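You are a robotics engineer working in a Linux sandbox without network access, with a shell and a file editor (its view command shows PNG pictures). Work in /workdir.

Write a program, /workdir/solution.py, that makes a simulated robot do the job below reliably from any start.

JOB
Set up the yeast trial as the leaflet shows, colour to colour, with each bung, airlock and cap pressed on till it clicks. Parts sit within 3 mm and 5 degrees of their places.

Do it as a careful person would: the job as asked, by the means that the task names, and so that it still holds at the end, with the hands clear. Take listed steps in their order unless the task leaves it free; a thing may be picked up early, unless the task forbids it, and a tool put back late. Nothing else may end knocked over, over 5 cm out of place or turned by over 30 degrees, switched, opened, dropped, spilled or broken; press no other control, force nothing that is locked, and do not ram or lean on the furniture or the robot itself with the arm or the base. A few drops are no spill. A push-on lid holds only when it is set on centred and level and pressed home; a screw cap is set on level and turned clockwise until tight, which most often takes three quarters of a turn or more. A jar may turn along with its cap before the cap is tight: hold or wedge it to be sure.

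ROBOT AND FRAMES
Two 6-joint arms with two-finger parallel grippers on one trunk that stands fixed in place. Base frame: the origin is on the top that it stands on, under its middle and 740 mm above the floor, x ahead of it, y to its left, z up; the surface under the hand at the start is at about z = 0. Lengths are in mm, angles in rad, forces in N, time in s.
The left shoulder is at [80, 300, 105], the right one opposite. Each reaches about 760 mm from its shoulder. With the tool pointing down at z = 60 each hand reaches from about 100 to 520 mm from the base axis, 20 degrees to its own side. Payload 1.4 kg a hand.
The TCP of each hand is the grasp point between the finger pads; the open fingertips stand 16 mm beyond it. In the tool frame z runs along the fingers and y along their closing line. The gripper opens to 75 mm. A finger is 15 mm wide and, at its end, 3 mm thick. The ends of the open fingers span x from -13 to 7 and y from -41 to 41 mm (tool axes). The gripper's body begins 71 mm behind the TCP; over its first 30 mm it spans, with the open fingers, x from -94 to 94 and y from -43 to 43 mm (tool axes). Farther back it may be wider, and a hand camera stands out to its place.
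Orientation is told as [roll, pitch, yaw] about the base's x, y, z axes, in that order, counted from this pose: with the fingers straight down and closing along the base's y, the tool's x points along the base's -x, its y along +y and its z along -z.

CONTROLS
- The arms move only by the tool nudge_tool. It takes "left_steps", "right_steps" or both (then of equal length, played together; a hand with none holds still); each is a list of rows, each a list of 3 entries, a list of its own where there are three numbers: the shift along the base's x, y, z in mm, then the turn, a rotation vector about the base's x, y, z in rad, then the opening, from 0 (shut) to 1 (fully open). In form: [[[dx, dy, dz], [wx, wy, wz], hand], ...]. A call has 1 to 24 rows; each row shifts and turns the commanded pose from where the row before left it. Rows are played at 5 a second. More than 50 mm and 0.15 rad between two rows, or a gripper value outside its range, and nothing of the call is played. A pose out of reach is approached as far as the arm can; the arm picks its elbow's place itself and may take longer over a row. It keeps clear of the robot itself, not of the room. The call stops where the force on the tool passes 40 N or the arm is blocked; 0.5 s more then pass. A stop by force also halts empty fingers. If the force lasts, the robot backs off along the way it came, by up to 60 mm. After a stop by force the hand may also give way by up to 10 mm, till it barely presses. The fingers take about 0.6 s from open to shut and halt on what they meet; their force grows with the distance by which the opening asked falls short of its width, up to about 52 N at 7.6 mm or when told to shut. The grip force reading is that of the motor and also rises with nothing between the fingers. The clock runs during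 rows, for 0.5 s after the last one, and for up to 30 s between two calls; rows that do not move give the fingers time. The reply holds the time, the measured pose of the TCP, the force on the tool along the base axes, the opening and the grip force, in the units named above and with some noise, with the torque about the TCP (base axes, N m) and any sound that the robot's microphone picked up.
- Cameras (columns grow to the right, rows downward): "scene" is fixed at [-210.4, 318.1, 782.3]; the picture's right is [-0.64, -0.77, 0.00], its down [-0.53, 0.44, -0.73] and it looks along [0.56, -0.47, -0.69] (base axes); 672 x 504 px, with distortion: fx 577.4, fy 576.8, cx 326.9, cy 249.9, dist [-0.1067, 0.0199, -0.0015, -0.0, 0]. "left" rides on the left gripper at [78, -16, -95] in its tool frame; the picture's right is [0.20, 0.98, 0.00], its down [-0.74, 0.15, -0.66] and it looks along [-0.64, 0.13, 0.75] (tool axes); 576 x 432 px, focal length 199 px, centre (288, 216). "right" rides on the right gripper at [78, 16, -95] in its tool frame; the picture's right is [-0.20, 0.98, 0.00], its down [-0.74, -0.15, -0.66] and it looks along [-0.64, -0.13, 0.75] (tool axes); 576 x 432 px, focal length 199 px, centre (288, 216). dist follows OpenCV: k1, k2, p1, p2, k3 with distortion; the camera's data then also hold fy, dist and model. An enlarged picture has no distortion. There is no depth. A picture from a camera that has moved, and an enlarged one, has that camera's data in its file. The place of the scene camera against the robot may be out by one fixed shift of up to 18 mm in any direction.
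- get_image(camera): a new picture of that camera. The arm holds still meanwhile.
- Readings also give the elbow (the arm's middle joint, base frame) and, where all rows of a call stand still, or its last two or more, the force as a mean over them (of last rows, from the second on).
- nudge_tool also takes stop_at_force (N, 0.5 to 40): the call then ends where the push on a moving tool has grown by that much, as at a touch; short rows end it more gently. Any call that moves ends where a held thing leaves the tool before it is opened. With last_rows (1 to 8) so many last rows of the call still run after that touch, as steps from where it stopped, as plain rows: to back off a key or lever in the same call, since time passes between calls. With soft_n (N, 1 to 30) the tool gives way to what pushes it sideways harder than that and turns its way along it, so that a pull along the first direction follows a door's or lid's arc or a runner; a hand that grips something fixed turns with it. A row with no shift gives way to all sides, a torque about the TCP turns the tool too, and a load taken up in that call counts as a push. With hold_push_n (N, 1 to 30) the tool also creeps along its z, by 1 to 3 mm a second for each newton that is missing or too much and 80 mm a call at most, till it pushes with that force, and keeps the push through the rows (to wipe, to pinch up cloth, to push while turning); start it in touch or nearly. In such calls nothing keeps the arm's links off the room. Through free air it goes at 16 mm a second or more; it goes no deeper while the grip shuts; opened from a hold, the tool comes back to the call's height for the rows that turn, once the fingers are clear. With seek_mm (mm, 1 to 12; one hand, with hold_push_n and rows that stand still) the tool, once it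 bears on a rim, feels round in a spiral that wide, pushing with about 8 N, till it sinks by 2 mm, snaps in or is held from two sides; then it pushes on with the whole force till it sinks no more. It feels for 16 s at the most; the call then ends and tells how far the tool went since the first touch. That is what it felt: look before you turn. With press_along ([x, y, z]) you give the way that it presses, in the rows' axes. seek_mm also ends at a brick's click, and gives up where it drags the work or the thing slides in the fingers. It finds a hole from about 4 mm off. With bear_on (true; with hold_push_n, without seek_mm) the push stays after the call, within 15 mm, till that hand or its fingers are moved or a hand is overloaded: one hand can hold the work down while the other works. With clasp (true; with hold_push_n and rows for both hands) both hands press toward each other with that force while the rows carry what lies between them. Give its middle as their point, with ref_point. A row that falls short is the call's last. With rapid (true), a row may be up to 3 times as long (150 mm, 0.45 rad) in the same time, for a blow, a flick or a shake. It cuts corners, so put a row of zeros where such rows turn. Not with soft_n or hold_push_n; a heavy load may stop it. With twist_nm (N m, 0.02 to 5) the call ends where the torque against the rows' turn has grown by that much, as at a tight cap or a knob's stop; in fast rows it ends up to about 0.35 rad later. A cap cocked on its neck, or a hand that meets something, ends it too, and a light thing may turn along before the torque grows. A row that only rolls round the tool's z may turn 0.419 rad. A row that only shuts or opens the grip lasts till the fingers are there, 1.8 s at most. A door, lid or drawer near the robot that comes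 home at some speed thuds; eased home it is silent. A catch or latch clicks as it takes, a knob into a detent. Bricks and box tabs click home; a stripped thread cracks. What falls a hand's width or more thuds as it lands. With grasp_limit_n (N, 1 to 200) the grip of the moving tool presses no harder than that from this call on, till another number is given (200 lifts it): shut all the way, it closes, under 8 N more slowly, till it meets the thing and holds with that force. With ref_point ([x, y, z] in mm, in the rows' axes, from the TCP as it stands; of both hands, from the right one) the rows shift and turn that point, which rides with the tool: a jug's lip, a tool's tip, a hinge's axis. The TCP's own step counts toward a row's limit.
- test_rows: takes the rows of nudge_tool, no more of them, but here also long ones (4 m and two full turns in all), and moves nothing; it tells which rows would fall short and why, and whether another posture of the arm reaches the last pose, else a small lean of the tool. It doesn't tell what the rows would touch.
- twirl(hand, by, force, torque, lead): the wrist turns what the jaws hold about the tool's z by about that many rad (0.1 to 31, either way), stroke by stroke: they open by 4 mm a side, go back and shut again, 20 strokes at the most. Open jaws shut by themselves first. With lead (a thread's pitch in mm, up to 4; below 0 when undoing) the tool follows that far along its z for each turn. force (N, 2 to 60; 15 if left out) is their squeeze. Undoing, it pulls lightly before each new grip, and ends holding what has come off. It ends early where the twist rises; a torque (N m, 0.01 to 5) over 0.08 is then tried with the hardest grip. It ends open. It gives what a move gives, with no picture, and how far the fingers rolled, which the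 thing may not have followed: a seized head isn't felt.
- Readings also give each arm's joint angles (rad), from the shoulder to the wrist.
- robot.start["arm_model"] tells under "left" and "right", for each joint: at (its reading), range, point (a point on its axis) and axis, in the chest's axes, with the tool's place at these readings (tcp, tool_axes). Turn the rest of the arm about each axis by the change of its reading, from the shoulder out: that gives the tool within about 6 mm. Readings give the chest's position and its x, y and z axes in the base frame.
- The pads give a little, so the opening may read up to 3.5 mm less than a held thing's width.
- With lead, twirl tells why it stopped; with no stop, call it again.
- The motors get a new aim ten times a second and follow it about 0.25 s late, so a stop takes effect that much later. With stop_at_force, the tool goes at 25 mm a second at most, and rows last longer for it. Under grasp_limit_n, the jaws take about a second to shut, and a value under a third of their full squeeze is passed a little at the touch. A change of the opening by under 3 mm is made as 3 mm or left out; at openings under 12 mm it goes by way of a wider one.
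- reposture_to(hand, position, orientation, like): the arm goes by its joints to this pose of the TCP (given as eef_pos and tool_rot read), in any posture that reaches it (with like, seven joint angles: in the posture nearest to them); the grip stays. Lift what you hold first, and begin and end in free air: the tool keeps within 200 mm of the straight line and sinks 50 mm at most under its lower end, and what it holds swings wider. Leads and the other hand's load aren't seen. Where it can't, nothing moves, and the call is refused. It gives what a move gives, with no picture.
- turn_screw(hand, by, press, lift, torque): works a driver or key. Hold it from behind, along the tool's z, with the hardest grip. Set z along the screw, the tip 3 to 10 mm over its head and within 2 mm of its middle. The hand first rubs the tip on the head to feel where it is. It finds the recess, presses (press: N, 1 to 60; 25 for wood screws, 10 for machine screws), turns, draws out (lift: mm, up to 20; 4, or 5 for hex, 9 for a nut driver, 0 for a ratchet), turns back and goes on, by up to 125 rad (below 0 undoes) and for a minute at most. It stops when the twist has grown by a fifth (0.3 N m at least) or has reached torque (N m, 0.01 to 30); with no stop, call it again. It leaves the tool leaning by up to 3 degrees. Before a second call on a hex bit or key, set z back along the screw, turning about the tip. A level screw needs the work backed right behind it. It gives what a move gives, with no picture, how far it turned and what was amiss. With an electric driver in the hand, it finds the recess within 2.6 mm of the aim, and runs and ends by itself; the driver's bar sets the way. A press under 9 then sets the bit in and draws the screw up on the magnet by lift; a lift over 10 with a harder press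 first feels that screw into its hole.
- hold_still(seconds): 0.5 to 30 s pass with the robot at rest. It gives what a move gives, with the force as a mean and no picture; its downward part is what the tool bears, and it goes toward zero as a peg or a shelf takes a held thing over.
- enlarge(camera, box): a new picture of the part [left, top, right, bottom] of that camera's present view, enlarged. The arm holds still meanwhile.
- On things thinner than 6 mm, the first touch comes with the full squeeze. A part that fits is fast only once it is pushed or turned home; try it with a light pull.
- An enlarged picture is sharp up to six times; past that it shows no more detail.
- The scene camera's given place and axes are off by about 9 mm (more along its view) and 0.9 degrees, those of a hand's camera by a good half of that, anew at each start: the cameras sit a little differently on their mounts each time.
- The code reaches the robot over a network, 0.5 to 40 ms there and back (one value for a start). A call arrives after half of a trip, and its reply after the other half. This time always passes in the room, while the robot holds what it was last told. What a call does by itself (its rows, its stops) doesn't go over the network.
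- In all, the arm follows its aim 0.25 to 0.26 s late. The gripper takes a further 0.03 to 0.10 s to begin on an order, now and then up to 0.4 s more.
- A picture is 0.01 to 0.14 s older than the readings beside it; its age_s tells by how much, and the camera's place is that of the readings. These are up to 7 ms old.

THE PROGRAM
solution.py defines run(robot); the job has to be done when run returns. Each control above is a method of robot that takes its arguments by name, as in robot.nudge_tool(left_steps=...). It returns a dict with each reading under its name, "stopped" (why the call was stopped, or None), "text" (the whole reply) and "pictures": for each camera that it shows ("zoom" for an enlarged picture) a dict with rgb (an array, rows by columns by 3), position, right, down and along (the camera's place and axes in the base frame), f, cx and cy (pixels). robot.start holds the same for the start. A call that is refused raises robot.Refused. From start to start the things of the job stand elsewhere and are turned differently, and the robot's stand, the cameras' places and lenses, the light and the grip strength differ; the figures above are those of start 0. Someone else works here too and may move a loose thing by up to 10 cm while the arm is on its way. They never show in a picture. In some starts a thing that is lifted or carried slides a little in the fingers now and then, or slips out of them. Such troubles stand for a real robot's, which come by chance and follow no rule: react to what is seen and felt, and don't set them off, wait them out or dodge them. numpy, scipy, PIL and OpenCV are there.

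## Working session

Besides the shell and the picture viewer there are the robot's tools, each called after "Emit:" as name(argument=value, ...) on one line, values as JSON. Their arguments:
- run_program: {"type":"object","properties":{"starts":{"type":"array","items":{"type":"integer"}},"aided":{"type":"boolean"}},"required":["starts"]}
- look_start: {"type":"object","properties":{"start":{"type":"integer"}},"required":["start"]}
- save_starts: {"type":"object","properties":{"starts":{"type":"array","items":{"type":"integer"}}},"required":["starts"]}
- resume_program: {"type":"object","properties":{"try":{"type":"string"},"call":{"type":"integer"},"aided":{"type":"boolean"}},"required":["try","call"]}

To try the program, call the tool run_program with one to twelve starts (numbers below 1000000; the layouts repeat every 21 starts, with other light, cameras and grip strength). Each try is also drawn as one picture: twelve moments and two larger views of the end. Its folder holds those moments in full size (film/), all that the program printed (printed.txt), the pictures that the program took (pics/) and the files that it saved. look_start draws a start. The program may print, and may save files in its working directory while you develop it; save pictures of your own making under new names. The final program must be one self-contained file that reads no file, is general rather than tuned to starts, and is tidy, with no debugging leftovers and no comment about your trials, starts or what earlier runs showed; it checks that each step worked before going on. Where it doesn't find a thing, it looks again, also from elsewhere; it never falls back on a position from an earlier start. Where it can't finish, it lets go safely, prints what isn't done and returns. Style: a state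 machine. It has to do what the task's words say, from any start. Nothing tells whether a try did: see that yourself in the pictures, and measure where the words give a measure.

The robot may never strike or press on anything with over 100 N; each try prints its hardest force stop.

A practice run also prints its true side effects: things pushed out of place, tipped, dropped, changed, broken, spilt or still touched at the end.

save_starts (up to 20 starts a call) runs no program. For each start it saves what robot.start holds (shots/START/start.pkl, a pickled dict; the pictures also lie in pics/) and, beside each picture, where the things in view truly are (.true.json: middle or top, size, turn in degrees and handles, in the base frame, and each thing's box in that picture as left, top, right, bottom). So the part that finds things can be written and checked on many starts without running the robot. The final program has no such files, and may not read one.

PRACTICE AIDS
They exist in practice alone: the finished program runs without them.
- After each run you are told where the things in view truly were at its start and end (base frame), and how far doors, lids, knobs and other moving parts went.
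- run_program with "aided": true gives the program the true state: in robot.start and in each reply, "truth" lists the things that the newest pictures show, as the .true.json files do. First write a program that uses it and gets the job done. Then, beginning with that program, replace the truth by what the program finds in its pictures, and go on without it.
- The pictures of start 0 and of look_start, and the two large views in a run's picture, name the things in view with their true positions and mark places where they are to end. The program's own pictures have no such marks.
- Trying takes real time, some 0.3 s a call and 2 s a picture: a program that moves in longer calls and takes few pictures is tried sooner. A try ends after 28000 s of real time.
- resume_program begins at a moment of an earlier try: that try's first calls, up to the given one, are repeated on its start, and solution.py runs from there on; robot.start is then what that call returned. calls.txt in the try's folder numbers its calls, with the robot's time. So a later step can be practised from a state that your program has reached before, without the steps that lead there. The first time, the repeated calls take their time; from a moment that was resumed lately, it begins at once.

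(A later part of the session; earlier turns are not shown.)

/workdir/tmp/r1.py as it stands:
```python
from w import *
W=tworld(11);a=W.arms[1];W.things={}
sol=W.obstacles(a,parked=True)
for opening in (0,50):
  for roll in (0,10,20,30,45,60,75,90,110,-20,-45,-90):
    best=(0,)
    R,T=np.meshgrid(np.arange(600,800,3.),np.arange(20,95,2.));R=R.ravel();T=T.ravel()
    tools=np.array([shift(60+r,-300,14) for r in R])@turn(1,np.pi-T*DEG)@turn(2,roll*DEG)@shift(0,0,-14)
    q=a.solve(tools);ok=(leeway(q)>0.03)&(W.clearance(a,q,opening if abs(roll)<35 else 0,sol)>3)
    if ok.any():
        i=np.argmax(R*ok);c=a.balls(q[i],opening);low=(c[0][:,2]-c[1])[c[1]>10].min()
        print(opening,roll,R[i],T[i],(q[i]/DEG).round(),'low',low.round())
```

```bash
cd /workdir && cat m/d_view.py m/da_wire.py m/e_calib.py x/dev.py x/r1.py x/r2.py
```

```text
# ---------------------------------------------------------------- pictures

# hue from, hue to (degrees) and least saturation, once the table is made grey
TINTS = {'red': (-15, 10.5, 0.36), 'yellow': (40, 62, 0.38), 'blue': (205, 240, 0.3),
         'cork': (10.5, 31, 0.25), 'wood': (27, 44, 0.22)}
WIDE = dict(f=199.1, cx=288.0, cy=216.0, rgb=np.zeros((432, 576, 3), np.uint8))


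def sample(image, pixels):
    """Values of an image at places whose pixel centres lie at half numbers."""
    grid = (pixels - 0.5).astype(np.float32)
    return cv2.remap(image, grid[..., 0], grid[..., 1], cv2.INTER_LINEAR,
                     borderMode=cv2.BORDER_REPLICATE).astype(float)


class View:
    """A picture of a hand's camera, with the posture in which it was taken."""

    def __init__(self, arm, picture, other=None):
        self.arm, self.rgb = arm, picture['rgb']
        self.focal, self.centre = picture['f'], np.array([picture['cx'], picture['cy']])
        self.size = np.array(self.rgb.shape[1::-1])
        self.reading, self.opening = arm.reading, arm.width
        self.reported = camera_pose(picture) if 'along' in picture else arm.reading @ arm.mount
        self.other = (other, other.angles, other.width) if other else None
        self.slack, self.backlash = np.zeros(6), BACKLASH * arm.heading
        self.features, self.matches = None, {}
        self.place()

    def place(self):
        """Works out where the camera was, by the arm's present calibration."""
        self.angles = self.arm.motor_angles(self.reported @ inverse(self.arm.mount)) - self.backlash
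        self.pose = self.arm.camera(self.angles + self.slack)
        self.eye, self.cache = self.pose[:3, 3], {}

    def project(self, points):
        local = (points - self.eye) @ self.pose[:3, :3]
        depth = np.maximum(local[..., 2], 1.0)
        return local[..., :2] / depth[..., None] * self.focal + self.centre, depth

    def rays(self, pixels):
        flat = (pixels - self.centre) / self.focal
        return unit(np.c_[flat, np.ones(len(flat))] @ self.pose[:3, :3].T)

    def hidden(self):
        """The pixels that the robot's own arms cover."""
        if 'hidden' not in self.cache:
            mask = np.zeros(self.rgb.shape[:2], np.uint8)
            for arm, angles, opening in filter(None, [(self.arm, self.angles, self.opening),
                                                      self.other]):
                centres, radii = arm.balls(angles, opening)
                pixels, depth = self.project(centres)
                stretch = length(centres - self.eye) / depth
                for k in np.nonzero((depth > radii + 8) & (stretch < 2.5))[0]:
                    size = (radii[k] + 2) * self.focal / depth[k] * np.sqrt(stretch[k])
                    cv2.circle(mask, pixels[k].astype(int).tolist(), int(size), 1, -1)
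            self.cache['hidden'] = cv2.morphologyEx(mask, cv2.MORPH_CLOSE, np.ones((9, 9)))
        return self.cache['hidden']

    def shows(self, points, border=3, past_hand=True):
        pixels, depth = self.project(points)
        seen = (depth > 20) & (pixels > border).all(-1) & (pixels < self.size - border).all(-1)
        if past_hand:
            x, y = np.clip(pixels, 0, self.size - 1).astype(int).T
            seen &= self.hidden()[y, x].T == 0
        return seen

    def tinted(self, tint):
        """The pixels of one of the TINTS."""
        if tint not in self.cache:
            balanced = cv2.GaussianBlur(self.rgb, (0, 0), 0.7) / self.arm.white
            hue, saturation, value = cv2.split(
                cv2.cvtColor(balanced.astype(np.float32), cv2.COLOR_RGB2HSV))
            hue[hue > 300] -= 360
            strong = value * saturation > 12
            for name, (low, high, least) in TINTS.items():
                self.cache[name] = np.packbits((hue >= low) & (hue < high) & (saturation > least)
                                               & strong, axis=1)
        return np.unpackbits(self.cache[tint], axis=1)


def table_white(views):
    """The colour that a camera gives to the table, the largest bright thing in its pictures."""
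    pixels = np.vstack([view.rgb[::4, ::4].reshape(-1, 3) for view in views]).astype(float)
    pixels = pixels[pixels.max(1) < 245]
    bright = pixels[pixels.min(1) > np.percentile(pixels.min(1), 80)]
    return np.median(bright / bright.mean(1, keepdims=True), 0)


def outline(thing, pose, view):
    """Points round the coloured part of a thing as a view sees it, and the way out at each."""
    polygons = []
    for piece in thing.shape.coloured:
        points = apply(pose, piece)
        if thing.kind == 'bottle':
            facing = ((apply(inverse(pose), view.eye) - piece[:48]) * piece[:48])[:, :2].sum(1) > 0
            arc = np.roll(np.arange(48), -np.argmin(facing))
            order = np.r_[arc[facing[arc]], 48 + arc[facing[arc]][::-1]]
        else:
            order = cv2.convexHull(view.project(points)[0].astype(np.float32), returnPoints=False)
        polygons.append(points[order.ravel()])
    flats = [view.project(polygon)[0] for polygon in polygons]
    points, normals = np.zeros((0, 3)), np.zeros((0, 2))
    for polygon, flat in zip(polygons, flats):
        if len(flat) < 3:
            continue
        sides = np.roll(flat, -1, 0) - flat
        run = np.r_[0, np.cumsum(length(sides))]
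        along = np.linspace(0, run[-1], int(np.clip(run[-1] / 2, 12, 160)), endpoint=False)
        side = np.searchsorted(run, along, 'right') - 1
        share = ((along - run[side]) / length(sides)[side])[:, None]
        spots = polygon[side] * (1 - share) + np.roll(polygon, -1, 0)[side] * share
        sense = np.sign(cv2.contourArea(flat.astype(np.float32), oriented=True))
        outside = np.ones(len(spots), bool)
        for rival in (each.astype(np.float32) for each in flats if each is not flat):
            outside &= [cv2.pointPolygonTest(rival, pixel, True) < -0.5
                        for pixel in view.project(spots)[0].tolist()]
        points = np.vstack([points, spots[outside]])
        normals = np.vstack([normals, sense * unit(sides[side, ::-1] * (1, -1))[outside]])
    return points, normals


def find_edges(view, tint, pixels, normals, reach):
    """How far along each normal the tint ends, in pixels; NaN where it does not."""
    step = max(0.5, reach / 12)
    offsets = step * np.arange(-int(reach / step) - 5, int(reach / step) + 6)
    probes = pixels[:, None] + offsets[:, None] * normals[:, None]
    inside, rgb = sample(view.tinted(tint) * np.uint8(255), probes) / 255, sample(view.rgb, probes)
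    contrast = np.pad(length(rgb[:, 2:] - rgb[:, :-2]), ((0, 0), (1, 1)))
    ends = ((inside[:, :-10] + inside[:, 2:-8]) * (2 - inside[:, 8:-2] - inside[:, 10:])) / 4
    worth = (ends > 0.45) * ends * contrast[:, 5:-5] * (1 - 0.4 * np.abs(offsets[5:-5]) / reach)
    near = worth.argmax(1)[:, None] + np.arange(2, 9)
    weights = np.take_along_axis(contrast, near, 1) ** 2 + 1e-6
    return np.where(worth.max(1) > 3, (offsets[near] * weights).sum(1) / weights.sum(1), np.nan)


def fit(thing, views, spread, reaches=(6, 3, 1.5, 1), pose=None):
    """Moves a thing's outline onto the edges in the views.

    spread is how far its middle may be off along, and about, the base's axes; reaches are how far
    edges are sought in each round. Gives the pose and the share of the outline that was found.
    """
    start = (thing.pose if pose is None else pose) @ shift(0, 0, thing.shape.middle)
    middle, stiffness = start, np.diag(np.maximum(spread, 1e-5) ** -2.0)
    for reach in reaches:
        pose = middle @ shift(0, 0, -thing.shape.middle)
        normal, pull = stiffness, -stiffness @ difference(start, middle)
        found = sought = 0.0
        for view in views:
            points, normals = outline(thing, pose, view)
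            seen = view.shows(points)
            if seen.sum() < 8:
                continue
            pixels, depth = view.project(points[seen])
            normals, scale = normals[seen], view.focal / depth.mean()
            offsets = find_edges(view, thing.colour, pixels, normals, max(1.5, reach * scale))
            share = seen.mean() / seen.sum()
            found += share * (np.abs(offsets) < max(0.8, 0.7 * scale)).sum()
            sought += share * seen.sum()
            inward = -(normals * (pixels - view.centre)).sum(1) / view.focal
            by_shift = np.c_[normals, inward] @ view.pose[:3, :3].T * (view.focal / depth)[:, None]
            slopes = np.c_[by_shift, np.cross(points[seen] - middle[:3, 3], by_shift)]
            weights = np.nan_to_num(1 / (1 + (offsets / max(0.5, reach * scale / 3)) ** 2) ** 2)
            weights *= 30 * share / max(0.3, 0.1 * scale) ** 2
            normal = normal + slopes.T @ (slopes * weights[:, None])
            pull = pull + slopes.T @ (np.nan_to_num(offsets) * weights)
        middle = moved(middle, np.linalg.solve(normal, pull))
        middle = respun(middle, start) if thing.kind in KINDS else middle
    return middle @ shift(0, 0, -thing.shape.middle), found / max(sought, 0.5)



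# ---------------------------------------------------------------- close measurement

def rims_and_limbs(lines, eye):
    """Points on the edges that an eye sees of lines turned about z, and points just beyond them."""
    spots = []
    for line in lines:
        for r, z in line:
            spots += [((r, angle, z), (r, angle + 0.01, z))
                      for angle in np.linspace(0, 2 * np.pi, int(2 * r) + 20, endpoint=False)]
        for (r, z), (next_r, next_z) in itertools.pairwise(line):
            slope = (next_r - r) / (next_z - z + 1e-9)
            grazing = (r + slope * (eye[2] - z)) / length(eye[:2])
            for side in (1, -1) if abs(grazing) < 1 else ():
                angle = np.arctan2(eye[1], eye[0]) + side * np.arccos(grazing)
                spots += [[(r + slope * up, angle, z + up) for up in (rise, rise + 0.1)]
                          for rise in np.arange(0.7, next_z - z, 1.4)]
    r, angle, z = np.reshape(spots, (-1, 2, 3)).T
    return np.stack([r * np.cos(angle), r * np.sin(angle), z], -1)


def wireframe(thing, pose, view, blockers=()):
    """The points of a round part's edges that a view shows, and the normal in the picture at each."""
    eye, held = apply(inverse(pose), view.eye)[0], view.arm.held
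    skin, within = (rims_and_limbs(lines, eye) for lines in (thing.shape.profile, thing.shape.within))
    points, beyond = apply(pose, np.concatenate([skin, within], 1))
    sight = points[:, None] + unit(view.eye - points)[:, None] * np.arange(3, 90, 3)[:, None]
    seen = gaps(sight, 0, thing.at(pose).solids()) > -0.3
    seen[skin.shape[1]:] = True
    seen &= view.shows(points, past_hand=thing is not held)
    for blocker in blockers:
        seen &= gaps(sight, 0, blocker.solids()) > -0.3
    if thing is held and thing.shape.soft:
        seen &= np.abs(apply(inverse(view.arm.tool()), points)[:, 1]) < view.opening / 2 - 1
    along = unit(view.project(beyond)[0] - view.project(points)[0])
    return points[seen], along[seen, ::-1] * (1, -1)


def coloured_share(thing, pose, view, blockers=()):
    """How much of what a view shows of a part's coloured side does have its colour."""
    piece = thing.shape.coloured[0]
    middle = piece.mean(0)
    points = apply(pose, middle + (piece - middle) * (0.9, 0.9, 0.5))
    seen = view.shows(points) & ((points - apply(pose, middle)) @ (view.eye - points[0]) > 0)
    sight = points[:, None] + unit(view.eye - points)[:, None] * np.arange(3, 90, 3)[:, None]
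    for blocker in blockers:
        seen &= gaps(sight, 0, blocker.solids()) > 0
    if seen.sum() < 5:
        return 1.0
    return sample(view.tinted(thing.colour), view.project(points[seen])[0][None]).mean()


def edge_strengths(view, points, normals, reach):
    """Offsets (mm) along the normals, and from 0 to 1 how clear an edge there is at each."""
    pixels, depth = view.project(points)
    scale = (view.focal / depth)[:, None, None]
    offsets = np.arange(-reach, reach, 0.6 / scale.mean())
    probes = pixels[:, None] + scale * offsets[:, None] * normals[:, None]
    along = scale * normals[:, None, ::-1] * (1, -1)
    image = cv2.GaussianBlur(np.sqrt(view.rgb + np.float32(10)), (0, 0), 0.7)
    rgb = np.mean([sample(image, probes + step * along) for step in np.linspace(-0.7, 0.7, 5)], 0)
    contrast = length(gaussian_filter1d(rgb, 1.0, axis=1, order=1))
    sharp = np.maximum(contrast - grey_opening(contrast, (1, 13)), 0)
    sharp *= contrast == maximum_filter1d(contrast, 3)
    return offsets, sharp**2 / (sharp**2 + (1.5 * np.median(contrast) + 0.02) ** 2)


def align(thing, view, spread, axes=np.eye(3), blockers=()):
    """Moves a round part's wireframe onto the edges in a close view.

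    spread is how far its middle may be off along, and about, the axes.
    Gives the pose and the share of the wireframe that was found.
    """
    start, to_foot = thing.pose @ shift(0, 0, thing.shape.middle), shift(0, 0, -thing.shape.middle)
    basis, random = np.kron(np.eye(2), axes) * spread, np.random.default_rng(0)

    def refine(best, reach, count, scatter, blurs):
        """The best step from a number of beginnings round the last one, and its score."""
        middle = moved(start, basis @ best)
        points, normals = wireframe(thing, middle @ to_foot, view, blockers)
        if len(points) < 30:
            return best, 0.0
        pixels, depth = view.project(points)
        weights = 1 / (cdist(pixels, pixels) < 0.9 * view.focal / depth).sum(1)
        weights /= weights.sum()
        inward = -(normals * (pixels - view.centre)).sum(1) / view.focal
        by_shift = np.c_[normals, inward] @ view.pose[:3, :3].T
        slopes = np.c_[by_shift, np.cross(points - middle[:3, 3], by_shift)] @ basis
        offsets, strengths = edge_strengths(view, points, normals, reach)
        rows, step = np.arange(len(points)), offsets[1] - offsets[0]
        trials = best + scatter * random.normal(size=(count, 6)) * (np.arange(count) > 0)[:, None]
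        for blur in np.hypot(blurs, step):
            bell = np.exp(-0.5 * ((offsets - offsets[:, None]) / blur) ** 2)
            mass = strengths @ bell + 1e-9
            nearest, worth = (strengths * offsets) @ bell / mass, np.minimum(mass, 1) * weights[:, None]
            for _ in range(4):
                columns = np.rint(((trials - best) @ slopes.T + reach) / step).astype(int)
                columns = np.clip(columns, 0, len(offsets) - 1)
                weighted = worth[rows, columns][:, None] * slopes.T * (150 / blur**2)
                pull = weighted @ (nearest[rows, columns] + slopes @ best)[..., None]
                trials = np.linalg.solve(weighted @ slopes + np.eye(6), pull)[..., 0]
        scores = worth[rows, columns].sum(1)
        winner = np.argmax(150 * scores - 0.5 * length(trials) ** 2)
        return trials[winner], scores[winner]

    far = refine(np.zeros(6), 13, 300, 1.0, (1.2, 0.6, 0.3, 0.2))[0]
    beginnings = (refine(far, 4, 60, 0.3, (1.2, 0.6, 0.3, 0.2))[0],
                  refine(np.zeros(6), 4, 40, 0.15, (0.5, 0.3, 0.2))[0])
    best, score = max((refine(each, 3, 1, 0.0, (0.3, 0.2)) for each in beginnings),
                      key=lambda result: 150 * result[1] - length(result[0]) ** 2)
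    return respun(moved(start, basis @ best), start) @ to_foot, score

# ---------------------------------------------------------------- calibration

SLACK_SPREAD = np.array([0.05, 0.06, 0.06, 0.08, 0.12, 0.12]) * DEG


def find_features(view):
    """Features, found in a conformal copy of the picture so that its rim is not stretched."""
    def flatten(pixels):
        bent = (pixels - (330, 270)) / (3 * view.focal)
        return 2 * bent / (1 - (bent * bent).sum(-1, keepdims=True))

    source = flatten(np.indices((540, 660))[::-1].transpose(1, 2, 0)) * view.focal + view.centre
    grey = sample(np.sqrt(cv2.cvtColor(view.rgb, cv2.COLOR_RGB2GRAY) * np.float32(255)), source)
    hidden = cv2.dilate(view.hidden(), np.ones((21, 21)))
    free = (sample(hidden, source) == 0) & (np.abs(source - view.centre) < view.centre - 4).all(-1)
    sift = cv2.SIFT_create(2000, contrastThreshold=0.012, enable_precise_upscale=True)
    spots, looks = sift.detectAndCompute(grey.astype(np.uint8), free.astype(np.uint8))
    if looks is None:
        return np.zeros((0, 2)), np.zeros((0, 128), np.float32)
    places = flatten(np.array([spot.pt for spot in spots]))
    return places, np.sqrt(looks / looks.sum(1, keepdims=True))


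def match(first, second):
    """Pairs of indices of the features that two views have in common."""
    (places_a, looks_a), (places_b, looks_b) = first.features, second.features
    none = np.zeros((0, 2), int)
    if min(len(looks_a), len(looks_b)) < 20 or first.pose[:3, 2] @ second.pose[:3, 2] < 0.1:
        return none
    alike = looks_a @ looks_b.T
    a, b = np.arange(len(alike)), alike.argmax(1)
    best, mutual = alike[a, b], alike.argmax(0)[b] == a
    alike[a, b] = 0
    pairs = np.c_[a, b][mutual & (1 - best < 0.58 * (1 - alike.max(1)))]
    rays_a, rays_b = (view.rays(places[pairs[:, k]] * view.focal + view.centre)
                      for k, (view, places) in enumerate([(first, places_a), (second, places_b)]))
    between = second.eye - first.eye
    pairs = pairs[np.abs(np.cross(rays_a, rays_b) @ between) < 0.15 * length(between) + 15]
    if len(pairs) < 16:
        return none
    _, good = cv2.findEssentialMat(places_a[pairs[:, 0]], places_b[pairs[:, 1]], np.eye(3),
                                   cv2.RANSAC, 0.999, 0.7 / first.focal)
    return none if good is None or good.sum() < 16 else pairs[good[:, 0] > 0]


def find_tracks(views):
    """Sightings of features seen three times or more: which view, which feature, and where."""
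    for view in views:
        view.features = view.features or find_features(view)
    counts = [len(view.features[0]) for view in views]
    starts, links = np.cumsum([0] + counts), []
    for (i, first), (j, second) in itertools.combinations(enumerate(views), 2):
        if second not in first.matches:
            first.matches[second] = match(first, second)
        links.append(first.matches[second] + (starts[i], starts[j]))
    links = np.vstack(links)
    graph = sparse.coo_matrix((np.ones(len(links)), links.T), (starts[-1], starts[-1]))
    _, track = connected_components(graph, directed=False)
    seen_in = np.repeat(np.arange(len(views)), counts)
    sightings = np.bincount(track)
    distinct = np.bincount(np.unique(np.c_[track, seen_in], axis=0)[:, 0])
    keep = ((distinct >= 3) & (sightings == distinct))[track]
    places = np.vstack([view.features[0] for view in views])
    return seen_in[keep], np.unique(track[keep], return_inverse=True)[1], places[keep]


def summed(index, values):
    total = np.zeros((index.max() + 1,) + values.shape[1:])
    np.add.at(total, index, values)
    return total


def triangulate(track, eyes, rays):
    """The point nearest to the rays of each track; a far one where they do not meet ahead."""
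    across = np.eye(3) - rays[:, :, None] * rays[:, None]
    points = np.linalg.solve(summed(track, across) + 1e-6 * np.eye(3),
                             summed(track, across @ eyes[..., None]))[..., 0]
    behind = ((points[track] - eyes) * rays).sum(1) < 60
    points[track[behind]] = (eyes + 1500 * rays)[behind]
    return points


def camera_poses(arms, views, unknowns):
    """Camera poses for the arms' flaws and the views' slack, and how they change with these."""
    count = len(FLAW_USUAL)
    slack = unknowns[2 * count:].reshape(-1, 6)
    poses, slopes = np.zeros((len(views), 4, 4)), np.zeros((len(views), 6, len(unknowns)))
    for n, arm in enumerate(arms):
        own = np.array([k for k, view in enumerate(views) if view.arm is arm])
        angles = np.array([views[k].angles for k in own]) + slack[own]
        flaws = unknowns[n * count:(n + 1) * count]
        poses[own] = arm.camera(angles, flaws)
        for k, step in enumerate(np.eye(count) * 1e-5):
            slopes[own, :, n * count + k] = difference(poses[own], arm.camera(angles, flaws + step))
        for k, step in enumerate(np.eye(6) * 1e-5):
            slopes[own, :, 2 * count + 6 * own + k] = difference(poses[own],
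                                                                 arm.camera(angles + step, flaws))
    return poses, slopes.reshape(-1, len(unknowns)) / 1e-5


def calibrate(arms, views):
    """Fits the arms' flaws to what the views share (bundle adjustment); gives the sure points."""
    seen_in, track, places = find_tracks(views)
    usual = np.r_[FLAW_USUAL, FLAW_USUAL, np.zeros(6 * len(views))]
    stiffness = np.r_[FLAW_SPREAD, FLAW_SPREAD, np.tile(SLACK_SPREAD, len(views))] ** -2.0
    unknowns = np.concatenate([arm.flaws for arm in arms] + [view.slack for view in views])
    focal, points = views[0].focal, None

    def spread_out(blocks, index):
        return sparse.bsr_matrix((blocks, index, np.arange(len(index) + 1))).tocsr()

    for step in range(24):
        poses, slopes = camera_poses(arms, views, unknowns)
        axes, eyes = poses[seen_in, :3, :3], poses[seen_in, :3, 3]
        if step in (0, 6, 12):
            rays = (axes @ np.c_[places, np.ones(len(places))][..., None])[..., 0]
            points = triangulate(track, eyes, unit(rays))
        sight = points[track] - eyes
        local = (sight[:, None] @ axes)[:, 0]
        depth = np.maximum(local[:, 2:], 20)
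        flat = local[:, :2] / depth
        miss = length(flat - places) * focal
        weight = (local[:, 2] > 20) / np.hypot(1, miss / max(0.5, 12 * 0.75**step)) / 0.4 * focal
        by_point = ((axes[:, :, :2] - axes[:, :, 2:] * flat[:, None]).transpose(0, 2, 1)
                    * (weight[:, None] / depth)[..., None])
        by_camera = np.concatenate([-by_point, np.cross(by_point, sight[:, None])], 2)
        error = ((flat - places) * weight[:, None]).ravel()
        curvature = summed(track, by_point.transpose(0, 2, 1) @ by_point)
        damping = 1e-7 + 1e-5 * np.trace(curvature, axis1=1, axis2=2)
        doubt = np.linalg.inv(curvature + damping[:, None, None] * np.eye(3))
        on_points, on_cameras = spread_out(by_point, track), spread_out(by_camera, seen_in)
        freed, coupling = spread_out(doubt, np.arange(len(doubt))), on_cameras.T @ on_points
        used = slopes[:on_cameras.shape[1]]
        reduced = (on_cameras.T @ on_cameras - coupling @ freed @ coupling.T).toarray()
        pull = on_cameras.T @ error - coupling @ (freed @ (on_points.T @ error))
        change = -np.linalg.solve(used.T @ reduced @ used + np.diag(stiffness),
                                  used.T @ pull + stiffness * (unknowns - usual))
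        points -= (freed @ (on_points.T @ error + coupling.T @ (used @ change))).reshape(-1, 3)
        unknowns += change
    arms[0].flaws, arms[1].flaws, slack = np.split(unknowns, [len(FLAW_USUAL), 2 * len(FLAW_USUAL)])
    for view, own in zip(views, slack.reshape(-1, 6)):
        view.slack = own
        view.place()
    log('BA', len(views), len(points), np.median(miss).round(2), (miss < 1).mean().round(2), np.bincount(seen_in[miss < 1]).tolist())  # DEV
    sure = (np.bincount(track, miss < 1) >= 3) & (np.trace(doubt, axis1=1, axis2=2) < 16)
    return points[sure]



import pickle,time,os,traceback
np.set_printoptions(precision=1,suppress=True,linewidth=220)
LOG=[None,0,0.0];TRACE=[];SHOTS=[];TRUTH={}
def log(*a):
    a=[round(float(x),2) if isinstance(x,(float,np.floating)) else x for x in a]
    if LOG[0] is None: print(*a)
    else: print(f'[{LOG[1]} {LOG[2]:.0f}s]',*a,file=LOG[0],flush=True)
def trace(g,arm,r):
    LOG[2]=r['time_s']
    TRACE.append(dict(n=LOG[1],arm=arm.name,aim=arm.aim,reading=arm.reading,f=arm.force,m=r[arm.name+'_moment'],w=arm.width,gf=r[arm.name+'_gripper_force'],t=r['time_s'],held=str(arm.held)))
def raw(v):
    R=v.reported
    return dict(arm=v.arm.name,pic=dict(png=cv2.imencode('.png',v.rgb)[1],f=v.focal,cx=v.centre[0],cy=v.centre[1],position=R[:3,3],right=R[:3,0],down=R[:3,1],along=R[:3,2]),heading=v.backlash/DRAG,reading=v.reading,width=v.opening,other=v.other[1:])
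def cooked(r,arms):
    a=arms[r['arm']=='right'];o=arms[r['arm']=='left'];a.reading,a.width=r['reading'],r['width'];a.angles=a.motor_angles(a.reading)
    a.heading=r.get('heading',np.zeros(6));v=View(a,dict(r['pic'],rgb=cv2.imdecode(r['pic']['png'],1)));v.other=(o,*r['other']);return v
def crop(thing,v,size=300,pose=None,tint=True,reach=3):
    pose=thing.pose if pose is None else pose
    P,N=outline(thing,pose,v)
    if len(P)==0: return np.zeros((size,size,3),'u1')
    px,dep=v.project(P);q=np.clip(px,0,v.size);c=(q.min(0)+q.max(0))/2;h=np.ptp(q,axis=0).max()*.7+4;s=size/2/h
    M=np.array([[s,0,size/2-(c[0]-.5)*s],[0,s,size/2-(c[1]-.5)*s]]);img=cv2.warpAffine(v.rgb[...,::-1],M,(size,size),flags=cv2.INTER_CUBIC)
    if tint: m=cv2.warpAffine(v.tinted(thing.colour)*255,M,(size,size))>127;img[cv2.morphologyEx(m.astype('u1'),cv2.MORPH_GRADIENT,np.ones((2,2)))>0]=(255,255,0)
    off=find_edges(v,thing.colour,px,N,max(1.5,reach*v.focal/dep.mean()));seen=v.shows(P,past_hand=thing is not v.arm.held)
    for p,n,o,k in zip(px,N,off,seen):
        cv2.circle(img,((p-c)*s+size/2).astype(int).tolist(),1,(0,255,0) if k else (0,90,0),-1)
        if o==o and k: cv2.circle(img,((p+n*o-c)*s+size/2).astype(int).tolist(),1,(255,0,255),-1)
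    return img
def shot(tag,thing,v,pose,score,blockers=()):
    if v is None: return
    os.makedirs('fits',exist_ok=True)
    im=cv2.resize(crop(thing,v,300,pose,tint=False),(340,255)) if thing.kind=='rack' else wire(thing,v,pose,255,blockers)
    cv2.putText(im,f'{LOG[1]} {thing} {score:.2f}',(2,12),0,.45,(255,255,255),1);cv2.imwrite(f'fits/{LOG[1]:04d}_{tag}_{thing.kind}.jpg',im)
    h=v.arm.held
    pickle.dump(dict(tag=tag,kind=thing.kind,colour=thing.colour,prior=thing.pose,pose=pose,score=score,blockers=[(b.kind,b.colour,b.pose) for b in blockers],held=thing is h,load=h and (h.kind,h.colour,h.pose),views=[raw(v)],truth=dict(TRUTH)),open(f'fits/{LOG[1]:04d}_{tag}_{thing.kind}.pkl','wb'))
class Counted:
    def __init__(s,robot): s.r=robot;s.start=robot.start;s.Refused=robot.Refused
    def __getattr__(s,n):
        def f(**k):
            LOG[1]+=1;r=getattr(s.r,n)(**k)
            for l in r['text'].split('\n'):
                if any(w in l.lower() for w in ('click','thud','sound','heard','crack')): log('SOUND',l[:200])
            T=r.get('truth')
            if T:
                for t in (T['things'] if isinstance(T,dict) else T): TRUTH[t['name'].replace('trial ','').replace('dust ','')]=dict(t,n=LOG[1])
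            return r
        return f
def tr(p):
    t=TRUTH.get(str(p))
    return '' if not t else f"T{LOG[1]-t['n']}:{t['centre']} tilt {t['tilt']} yaw {t['yaw']}"
def ctr(p,pose=None):
    pose=p.pose if pose is None else pose
    return f"{(pose@[0,0,p.shape.height/2,1])[:3]} lean {lean(pose)/DEG:.1f}"
def save_state(job,name):
    W=job.world
    pickle.dump(dict(n=LOG[1],arms=[{k:v for k,v in vars(a).items() if k!='held'} for a in W.arms],things={k:vars(t) for k,t in W.things.items()},wells=W.wells,extra={k:v for k,v in vars(W).items() if k in ('known',)}),open(name,'wb'))
def load_world(name):
    d=pickle.load(open(name,'rb'));arms=[]
    for v in d['arms']:
        a=Arm.__new__(Arm);a.heading=np.zeros(6);a.push=0.0;vars(a).update(v,held=None);arms.append(a)
    W=World(arms);W.things={k:Thing(**v) for k,v in d['things'].items()};W.wells=d['wells']
    if abs(list(W.wells.values())[0][1,3])+abs(list(W.wells.values())[1][1,3])>1e-6: W.wells={k:shift(round((inverse(W.things['cork rack'].pose)@w)[0,3]),0,WELL_FLOOR) for k,w in W.wells.items()}
    W.doubt=0;LOG[1]=d['n']
    return W
def resumed(robot,name):
    W=load_world(name);pics={h:dict(position=[0,0,0],right=[1,0,0],down=[0,1,0],along=[0,0,1]) for h in ('left','right')}
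    r=Counted(robot);n=LOG[1];r.start=dict(r.hold_still(seconds=.5),pictures=pics);job=Job(r);job.world=job.rig.world=W;job.rig.arms=W.arms
    for a in W.arms: a.update(r.start)
    job.survey=lambda:State.CHOOSE
    return job
def wire(thing,v,pose,size=400,blockers=()):
    P,N=wireframe(thing,pose,v,blockers);img=cv2.resize(v.rgb[...,::-1],(size*4//3,size),interpolation=cv2.INTER_AREA);s=size/v.size[1]
    if len(P):
        o,S=edge_strengths(v,P,N,3);S=(S*(np.abs(o)<.35)).max(1)
        for p,k in zip(v.project(P)[0],S): cv2.circle(img,((p*s-.5)*16).astype(int).tolist(),20,(0,255,0) if k>.4 else (255,0,255),-1,cv2.LINE_AA,4)
    return img


def run(robot):
    LOG[0]=open('log.txt','w');opts=open('/workdir/resume.txt').read().split() if robot.start['time_s']>0 else []
    job=resumed(robot,opts[0]) if opts else Job(Counted(robot))
    if len(opts)>1:
        choose=job.choose
        def limited():
            s=choose()
            return State.DONE if s is State.APPROACH and job.part.kind not in opts[1:] else s
        job.choose=limited
    try: job.run()
    except Exception: log(traceback.format_exc());print(traceback.format_exc()[-600:])
    pickle.dump(TRACE,open('trace.pkl','wb'))
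    print('home',sum(p.home for p in job.world.parts()),'snaps',job.rig.snaps,'troubles',job.tries['troubles'],'calls',LOG[1],'t',LOG[2])


def run(robot):
    LOG[0]=open('log.txt','w');job=Job(Counted(robot))
    try: job.survey()
    except Exception: log(traceback.format_exc());print(traceback.format_exc()[-600:])
    pickle.dump(TRUTH,open('truth.pkl','wb'))
    print(len(job.world.things),'calls',LOG[1],'t',LOG[2])
```

```bash
cd /workdir && cat tmp/p1.py tmp/w.py tmp/r2.py tmp/map.py tmp/ed.py py lg lb; ls runs | tail -30; ls shots
```

```text
from w import *
def desc(m):
    if m is None: return 'NONE'
    g=inverse(m.part.pose)@m.take.tool
    al=np.degrees(np.arctan2(length(g[:2,2])*np.sign(-g[2,0]),-g[2,2]))
    return f"{m.take.arm.name[0]}{al:.0f}{dict(seat='',leave='>',drag='~')[m.role]}({m.cost:.0f})"
for s in map(int,sys.argv[1:]):
    W=tworld(s);out=[];t0=time.time();rack=W.things['cork rack']
    seatof=lambda k,c: rack.pose@W.wells[c]@shift(0,0,{'bottle':0,'bung':114,'airlock':118,'cap':195}[k])
    for k in KINDS:
        todo=[]
        for c in COLOURS:
            if f'{c} {k}' in W.things: todo.append(W.things[f'{c} {k}'])
            else: W.things[f'{c} {k}']=Thing(k,c,seatof(k,c))
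        for i in range(7):
            if not todo: break
            m=cheapest(plan_move(W,p,seatof(k,p.colour)) for p in todo)
            if m is None: break
            out.append(m.part.colour[0]+':'+desc(m));m.part.pose=m.goal
            if m.role=='seat': todo.remove(m.part)
        for p in todo: out.append(f'NONE {p} {p.middle.round()}');p.pose=seatof(k,p.colour)
        out.append('|')
    print(s,' '.join(out),round(time.time()-t0),flush=True)
from dv import *
def tworld(s):
    T=truth(s);st=pickle.load(open(f'shots/{s}/start.pkl','rb'));arms=[Arm(h,st) for h in ('left','right')]
    W=World(arms);W.doubt=0
    for a in arms: a.angles=a.rest.copy()
    for n,t in T.items():
        c=np.array(t['centre']);k=n.split()
        if k[0] in COLOURS:
            h=SHAPES[k[1]].height
            W.things[n]=Thing(k[1],k[0],shift(c)@turn(2,t['yaw']*DEG)@turn(1,-t['tilt']*DEG)@shift(0,0,-h/2))
    t=T['airlock stand'];W.things['wood stand']=Thing('stand','wood',shift(*t['centre'][:2],0)@turn(2,t['yaw']*DEG))
    ry=t['yaw'];sc=np.array(t['centre'][:2]);t=T.get('leaflet',dict(yaw=-90,centre=[670,-200,133]));y=t['yaw']
    W.things['white leaflet']=Thing('leaflet','white',shift(t['centre'])@turn(2,(y+90)*DEG)@shift(-18,0,0)@turn(1,LEAFLET_LEAN-np.pi/2))
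    y=ry;c={-90:sc+(-80,290),-45:sc+(-262,148),0:(400,70)}.get(int(y))
    r=W.things['cork rack']=Thing('rack','cork',shift(*c,0)@turn(2,y*DEG))
    W.wells={c:shift(x,0,WELL_FLOOR) for c,x in zip(COLOURS,(-95,0,95))}
    return W
if __name__=='__main__':
    for s in range(20):
        T=truth(s);print(s,len(T),T.get('leaflet',{}).get('yaw'),T.get('leaflet',{}).get('centre'),T.get('airlock stand',{}).get('centre'),sorted({f'{c} {k}' for c in COLOURS for k in KINDS}-set(T)))
    for s in (0,8,11):
        f=pickle.load(open(f'runs/008_start{s}/found.pkl','rb'))[2]
        print(s,[(t.kind,t.pose[:3,3].round(),np.degrees(np.arctan2(t.pose[1,1 if t.kind=='leaflet' else 0],t.pose[0,1 if t.kind=='leaflet' else 0])).round()) for t in f[:3]])
from w import *
def real(s):
    W=load_world(glob.glob(f'runs/029_start{s}/state.pkl')[0])
    for a in W.arms: a.angles=a.rest.copy()
    return W
if __name__=='__main__':
  for s,n in ((113,'yellow airlock'),(113,'red cap'),(116,'blue airlock'),(118,'red airlock'),(19,'yellow airlock'),(19,'red cap'),(123,'yellow airlock')):
    W=real(s) if s>100 else tworld(s);p=W.things[n];print(s,n,p.middle.round(),p.pose[:3,2].round(2))
    for a in W.arms:
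        sol=W.obstacles(a,[p],parked=True)
        if length(p.middle[:2]-a.foot[:2,3])>780: continue
        G=[(h,w,z) for h,w in ((8,9),(15,9),(34,34),(40,34),(58,34),(76,34),(83,34)) for z in (13,)] if p.kind=='airlock' else [(8,41,12),(8,41,15)]
        for h,w,z in G:
            out=[]
            for mis in (0,12,24):
                poses=np.array([shift(0,0,h)@turn(0,m*DEG)@turn(1,np.pi-t)@shift(-1,0,-z) for t in np.arange(-180,180,4)*DEG for m in {mis,-mis}])
                tools=(p.pose@turn(2,np.arange(0,360,5)*DEG)@poses[:,None]).reshape(-1,4,4)
                q=a.solve(tools);ok=(leeway(q)>.03)&(np.abs(tools[:,2,1])<.5);q=q[ok];tools=tools[ok]
                if not len(q): out.append('-');continue
                c=W.clearance(a,q,w+16,sol);i=c.argmax()
                out.append(f'{c[i]:.0f} tilt {180-lean(tools[i])/DEG:.0f} slant {np.arcsin(tools[i][2,1])/DEG:.0f} lee {leeway(q[i])/DEG:.0f}')
            print('  ',a.name,h,z,out)
from w import *
def draw(W,title,S=0.5):
    im=np.full((int(950*S),int(1400*S),3),255,'u1')
    P=lambda p:np.stack([(620-p[...,1])*S,(860-p[...,0])*S],-1).astype(np.int32)
    col=dict(red=(0,0,220),yellow=(0,190,220),blue=(220,60,0),cork=(60,110,170),wood=(120,190,220),white=(120,120,120))
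    for y in (300,-300):
        for r in (45,600,680): cv2.circle(im,P(np.array([60,y])).tolist(),int(r*S),(200,200,200),1)
    for t in sorted(W.things.values(),key=lambda t:t.kind in KINDS):
        for b,top,x,y,r in t.shape.solids:
            pts=rings((r,b),(r,top)) if r else block(2*x,2*y,top-b)+(0,0,b)
            pts=apply(t.pose,pts)
            if t.kind=='leaflet': pts=apply(t.pose,block(2*x,2*y,1))
            h=cv2.convexHull(P(pts));cv2.polylines(im,[h],True,col[t.colour],1,cv2.LINE_AA)
        if t.kind in KINDS: cv2.putText(im,t.kind[:2],(P(t.middle)+(-7,4)).tolist(),0,.35,(0,0,0),1)
    cv2.putText(im,title,(5,20),0,.6,(0,0,0),1);return im
if __name__=='__main__':
    ims=[draw(tworld(int(s)),s) for s in sys.argv[1:]]
    if len(ims)%2: ims.append(ims[0]*0)
    cv2.imwrite('tmp/a.png',np.vstack([np.hstack(ims[i:i+2]) for i in range(0,len(ims),2)]))
def sub(path, old, new, count=1):
    path='/workdir/m/'+path
    s=open(path).read()
    assert old in s, (path, old)
    open(path,'w').write(s.replace(old,new,count))
def between(path, a, b, new):
    path='/workdir/m/'+path
    s=open(path).read()
    i=s.index(a); j=s.index(b,i) if b else len(s)
    open(path,'w').write(s[:i]+new+s[j:])
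#!/bin/bash
cd /workdir && python3 build.py && OMP_NUM_THREADS=1 OPENBLAS_NUM_THREADS=1 PYTHONPATH=/workdir:/workdir/tmp:$PYTHONPATH python3 "$@"
#!/bin/bash
# lg RUN from to [exclude]
awk -F'[[ ]' -v a=${2:-0} -v b=${3:-99999} '/^\[/{n=$2} n>=a && n<=b' runs/$1*/log.txt | grep -Ev "${4:-settle}" | cut -c1-${5:-190}
#!/bin/bash
./lg $1 $2 $3 "settle| line |measure|CHOOSE|APPROACH|GRIP|RELEASE|CHECK|INSERT|LIFT|CARRY|LINE_UP|stance|grip|PRESS${4:+|$4}" 200 | sed 's/T0://g; s/\.0,/,/g; s/\.0\]/]/g; s/\[ */[/g; s/  */ /g; s/\.0 \[/ [/g'
009_start5
010_start1
010_start12
011_start1
011_start12
012_start1
013_start4
014_start1
015_start4
016_start1
017_start1
018_start1
019_start1
020_start1
021_start1
022_start1
023_start1
024_start1
025_start1
026_start1
027_start3
027_start6
028_start3
029_start107
029_start113
029_start114
029_start116
029_start118
029_start121
029_start123
0
1
10
11
12
13
14
15
16
17
18
19
2
3
4
5
6
7
8
9
```

```bash
cd /workdir && ./py tmp/map.py 2 8 9 11 13 16 18 19
```

```text
(no output)
```

View /workdir/tmp/a.png

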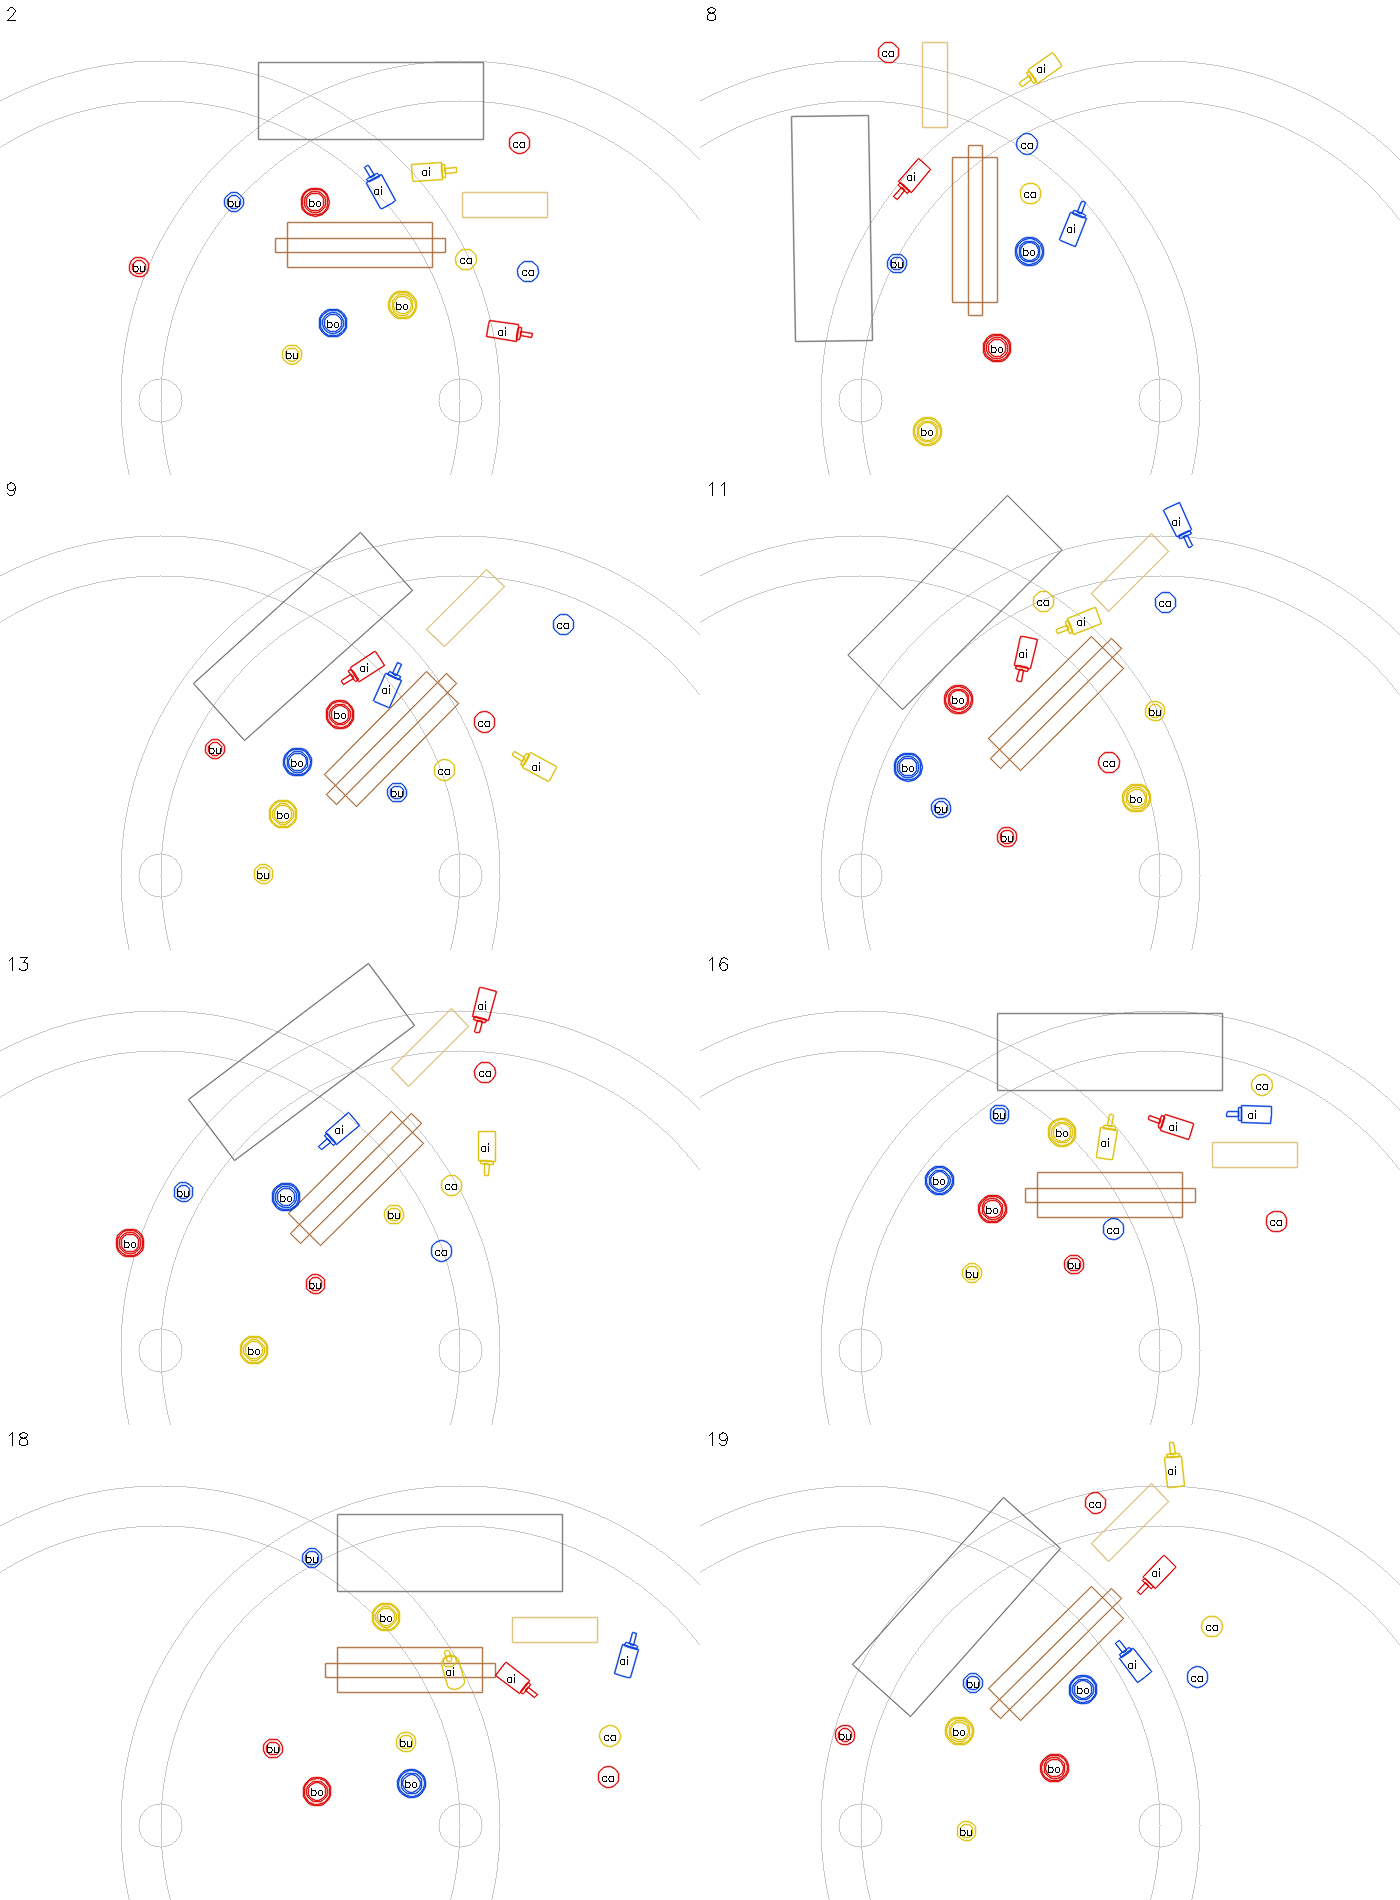

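```bash
cd /workdir && (./py tmp/p1.py 0 1 2 3 4 5 6 7 8 9 > tmp/o1.txt 2>&1 & ./py tmp/p1.py 10 11 12 13 14 15 16 17 18 19 > tmp/o2.txt 2>&1; wait; cat tmp/o1.txt tmp/o2.txt)
```

```text
0 r:r40(2) y:r30(2) b:r50(2) | r:r20(3) b:r20(3) y:l50(5) | b:r90(4) y:r90(4) r:r-80(12) | y:r30(3) r:r30(3) | 9
1 r:l40(2) b:r40(2) y:l40(2) | y:l20(3) r:l20(3) b:l30(4) | y:r90(4) r:r100(7) b:r80(4) | r:l30(3) b:r30(3) y:r30(3) | 13
2 r:r40(2) y:l50(2) b:r30(2) | y:r20(3) r:l20(3) b:r40(4) | r:r90(4) y:r90(4) NONE blue airlock [ 479. -141.   17.] | b:r30(3) y:r30(3) r:r30(3) | 36
3 r:l40(2) b:r40(2) y:r40(2) | y:r20(3) b:r10(3) r:r20(3) | y:r70(4) b:r90(5) r:r-50(6) | b:r30(3) y:r30(3) | 10
4 r:l50(2) b:l80(2) | r:r20(3) b:r20(3) y:r20(3) | y:r90(4) r:r-50(6) b:r-80(9) | b:r30(3) r:r30(3) y:r30(4) | 10
5 r:r40(2) b:r40(2) y:r30(2) | b:r20(3) r:r20(3) y:l50(5) | b:r60(4) y:r60(4) r:r90(7) | y:r30(3) r:r30(3) b:r30(4) | 12
6 y:r40(2) r:l40(2) b:r30(2) | b:r10(3) y:r20(3) r:r20(3) | y:r90(4) b:r-50(6) r:r-70(7) | y:r30(3) b:r30(3) r:r30(5) | 12
7 r:r40(2) b:r40(2) y:l50(2) | y:r20(3) b:r20(3) r:l40(4) | r:r90(4) b:r90(4) y:r70(4) | b:r30(3) r:r30(3) y:r30(4) | 9
8 b:l40(2) r:r40(2) y:r70(2) | b:l30(4) | r:l100(5) b:l-50(6) NONE yellow airlock [723. -68.  17.] | y:l30(3) b:l40(6) NONE red cap [755. 243.   8.] | 38
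9 b:r40(2) r:l40(2) y:r40(2) | r:l30(4) b:r30(4) y:l40(4) | y:r90(4) r:r90(6) b:r-80(13) | b:r30(3) r:r30(3) y:r30(4) | 31
10 r:r40(2) y:r40(2) b:r20(2) | y:r20(3) b:r30(3) r:r30(4) | r:r90(5) b:r90(7) y:r100(8) | r:r30(3) y:r30(4) b:r30(4) | 11
11 r:l40(2) b:r50(2) y:l50(2) | y:r20(3) r:r20(3) b:r20(3) | r:r100(8) y:l140>(13) y:r90(4) NONE blue airlock [ 768. -337.   17.] | r:r30(3) b:r30(4) y:r40(4) | 61
12 r:r40(2) y:r40(2) b:r40(2) | b:r10(3) r:r20(3) y:r20(3) | y:r90(4) r:r90(4) b:r-70(6) | y:r30(3) r:r30(4) b:r30(3) | 12
13 y:r40(2) r:l30(2) b:l60(2) | r:r20(3) y:r20(3) b:r40(4) | y:r90(4) b:l120>(12) b:l90(4) NONE red airlock [ 750. -348.   17.] | y:r30(3) r:r30(3) b:r30(4) | 47
14 r:l50(2) b:r50(2) y:l70(2) | y:r20(3) r:r20(3) b:r30(3) | b:r90(4) y:r90(4) r:r90(8) | r:r30(3) b:r30(3) y:r30(4) | 11
15 r:l40(2) b:r40(2) y:r40(2) | b:r10(3) y:r20(3) r:r20(3) | y:r90(4) r:r60(5) b:r90(7) | r:r30(3) b:r30(3) y:r30(7) | 13
16 r:r40(2) y:r40(2) b:r40(2) | y:r20(3) r:r20(3) b:r30(3) | r:r90(4) b:r90(7) y:r-60(12) | r:r30(3) y:r30(3) b:r40(4) | 12
17 r:l40(2) y:l50(2) b:r40(2) | y:r10(3) r:r20(3) b:r30(3) | r:r90(4) b:r-60(6) y:r-50(7) | r:r30(3) y:r30(3) b:r30(4) | 12
18 y:r40(2) r:r30(2) b:l80(2) | r:r20(3) y:r20(3) b:l40>(10) b:r10(3) | b:r-50(6) r:r-80(8) NONE yellow airlock [ 367. -285.   48.] | y:r30(3) r:r30(3) | 37
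19 y:r40(2) r:l40(2) b:r40(2) | r:l20(3) b:r20(3) y:l40(4) | b:r-60(6) r:r100(8) NONE yellow airlock [ 769. -329.   17.] | y:r30(3) b:r30(4) NONE red cap [ 704. -171.    8.] | 33
```

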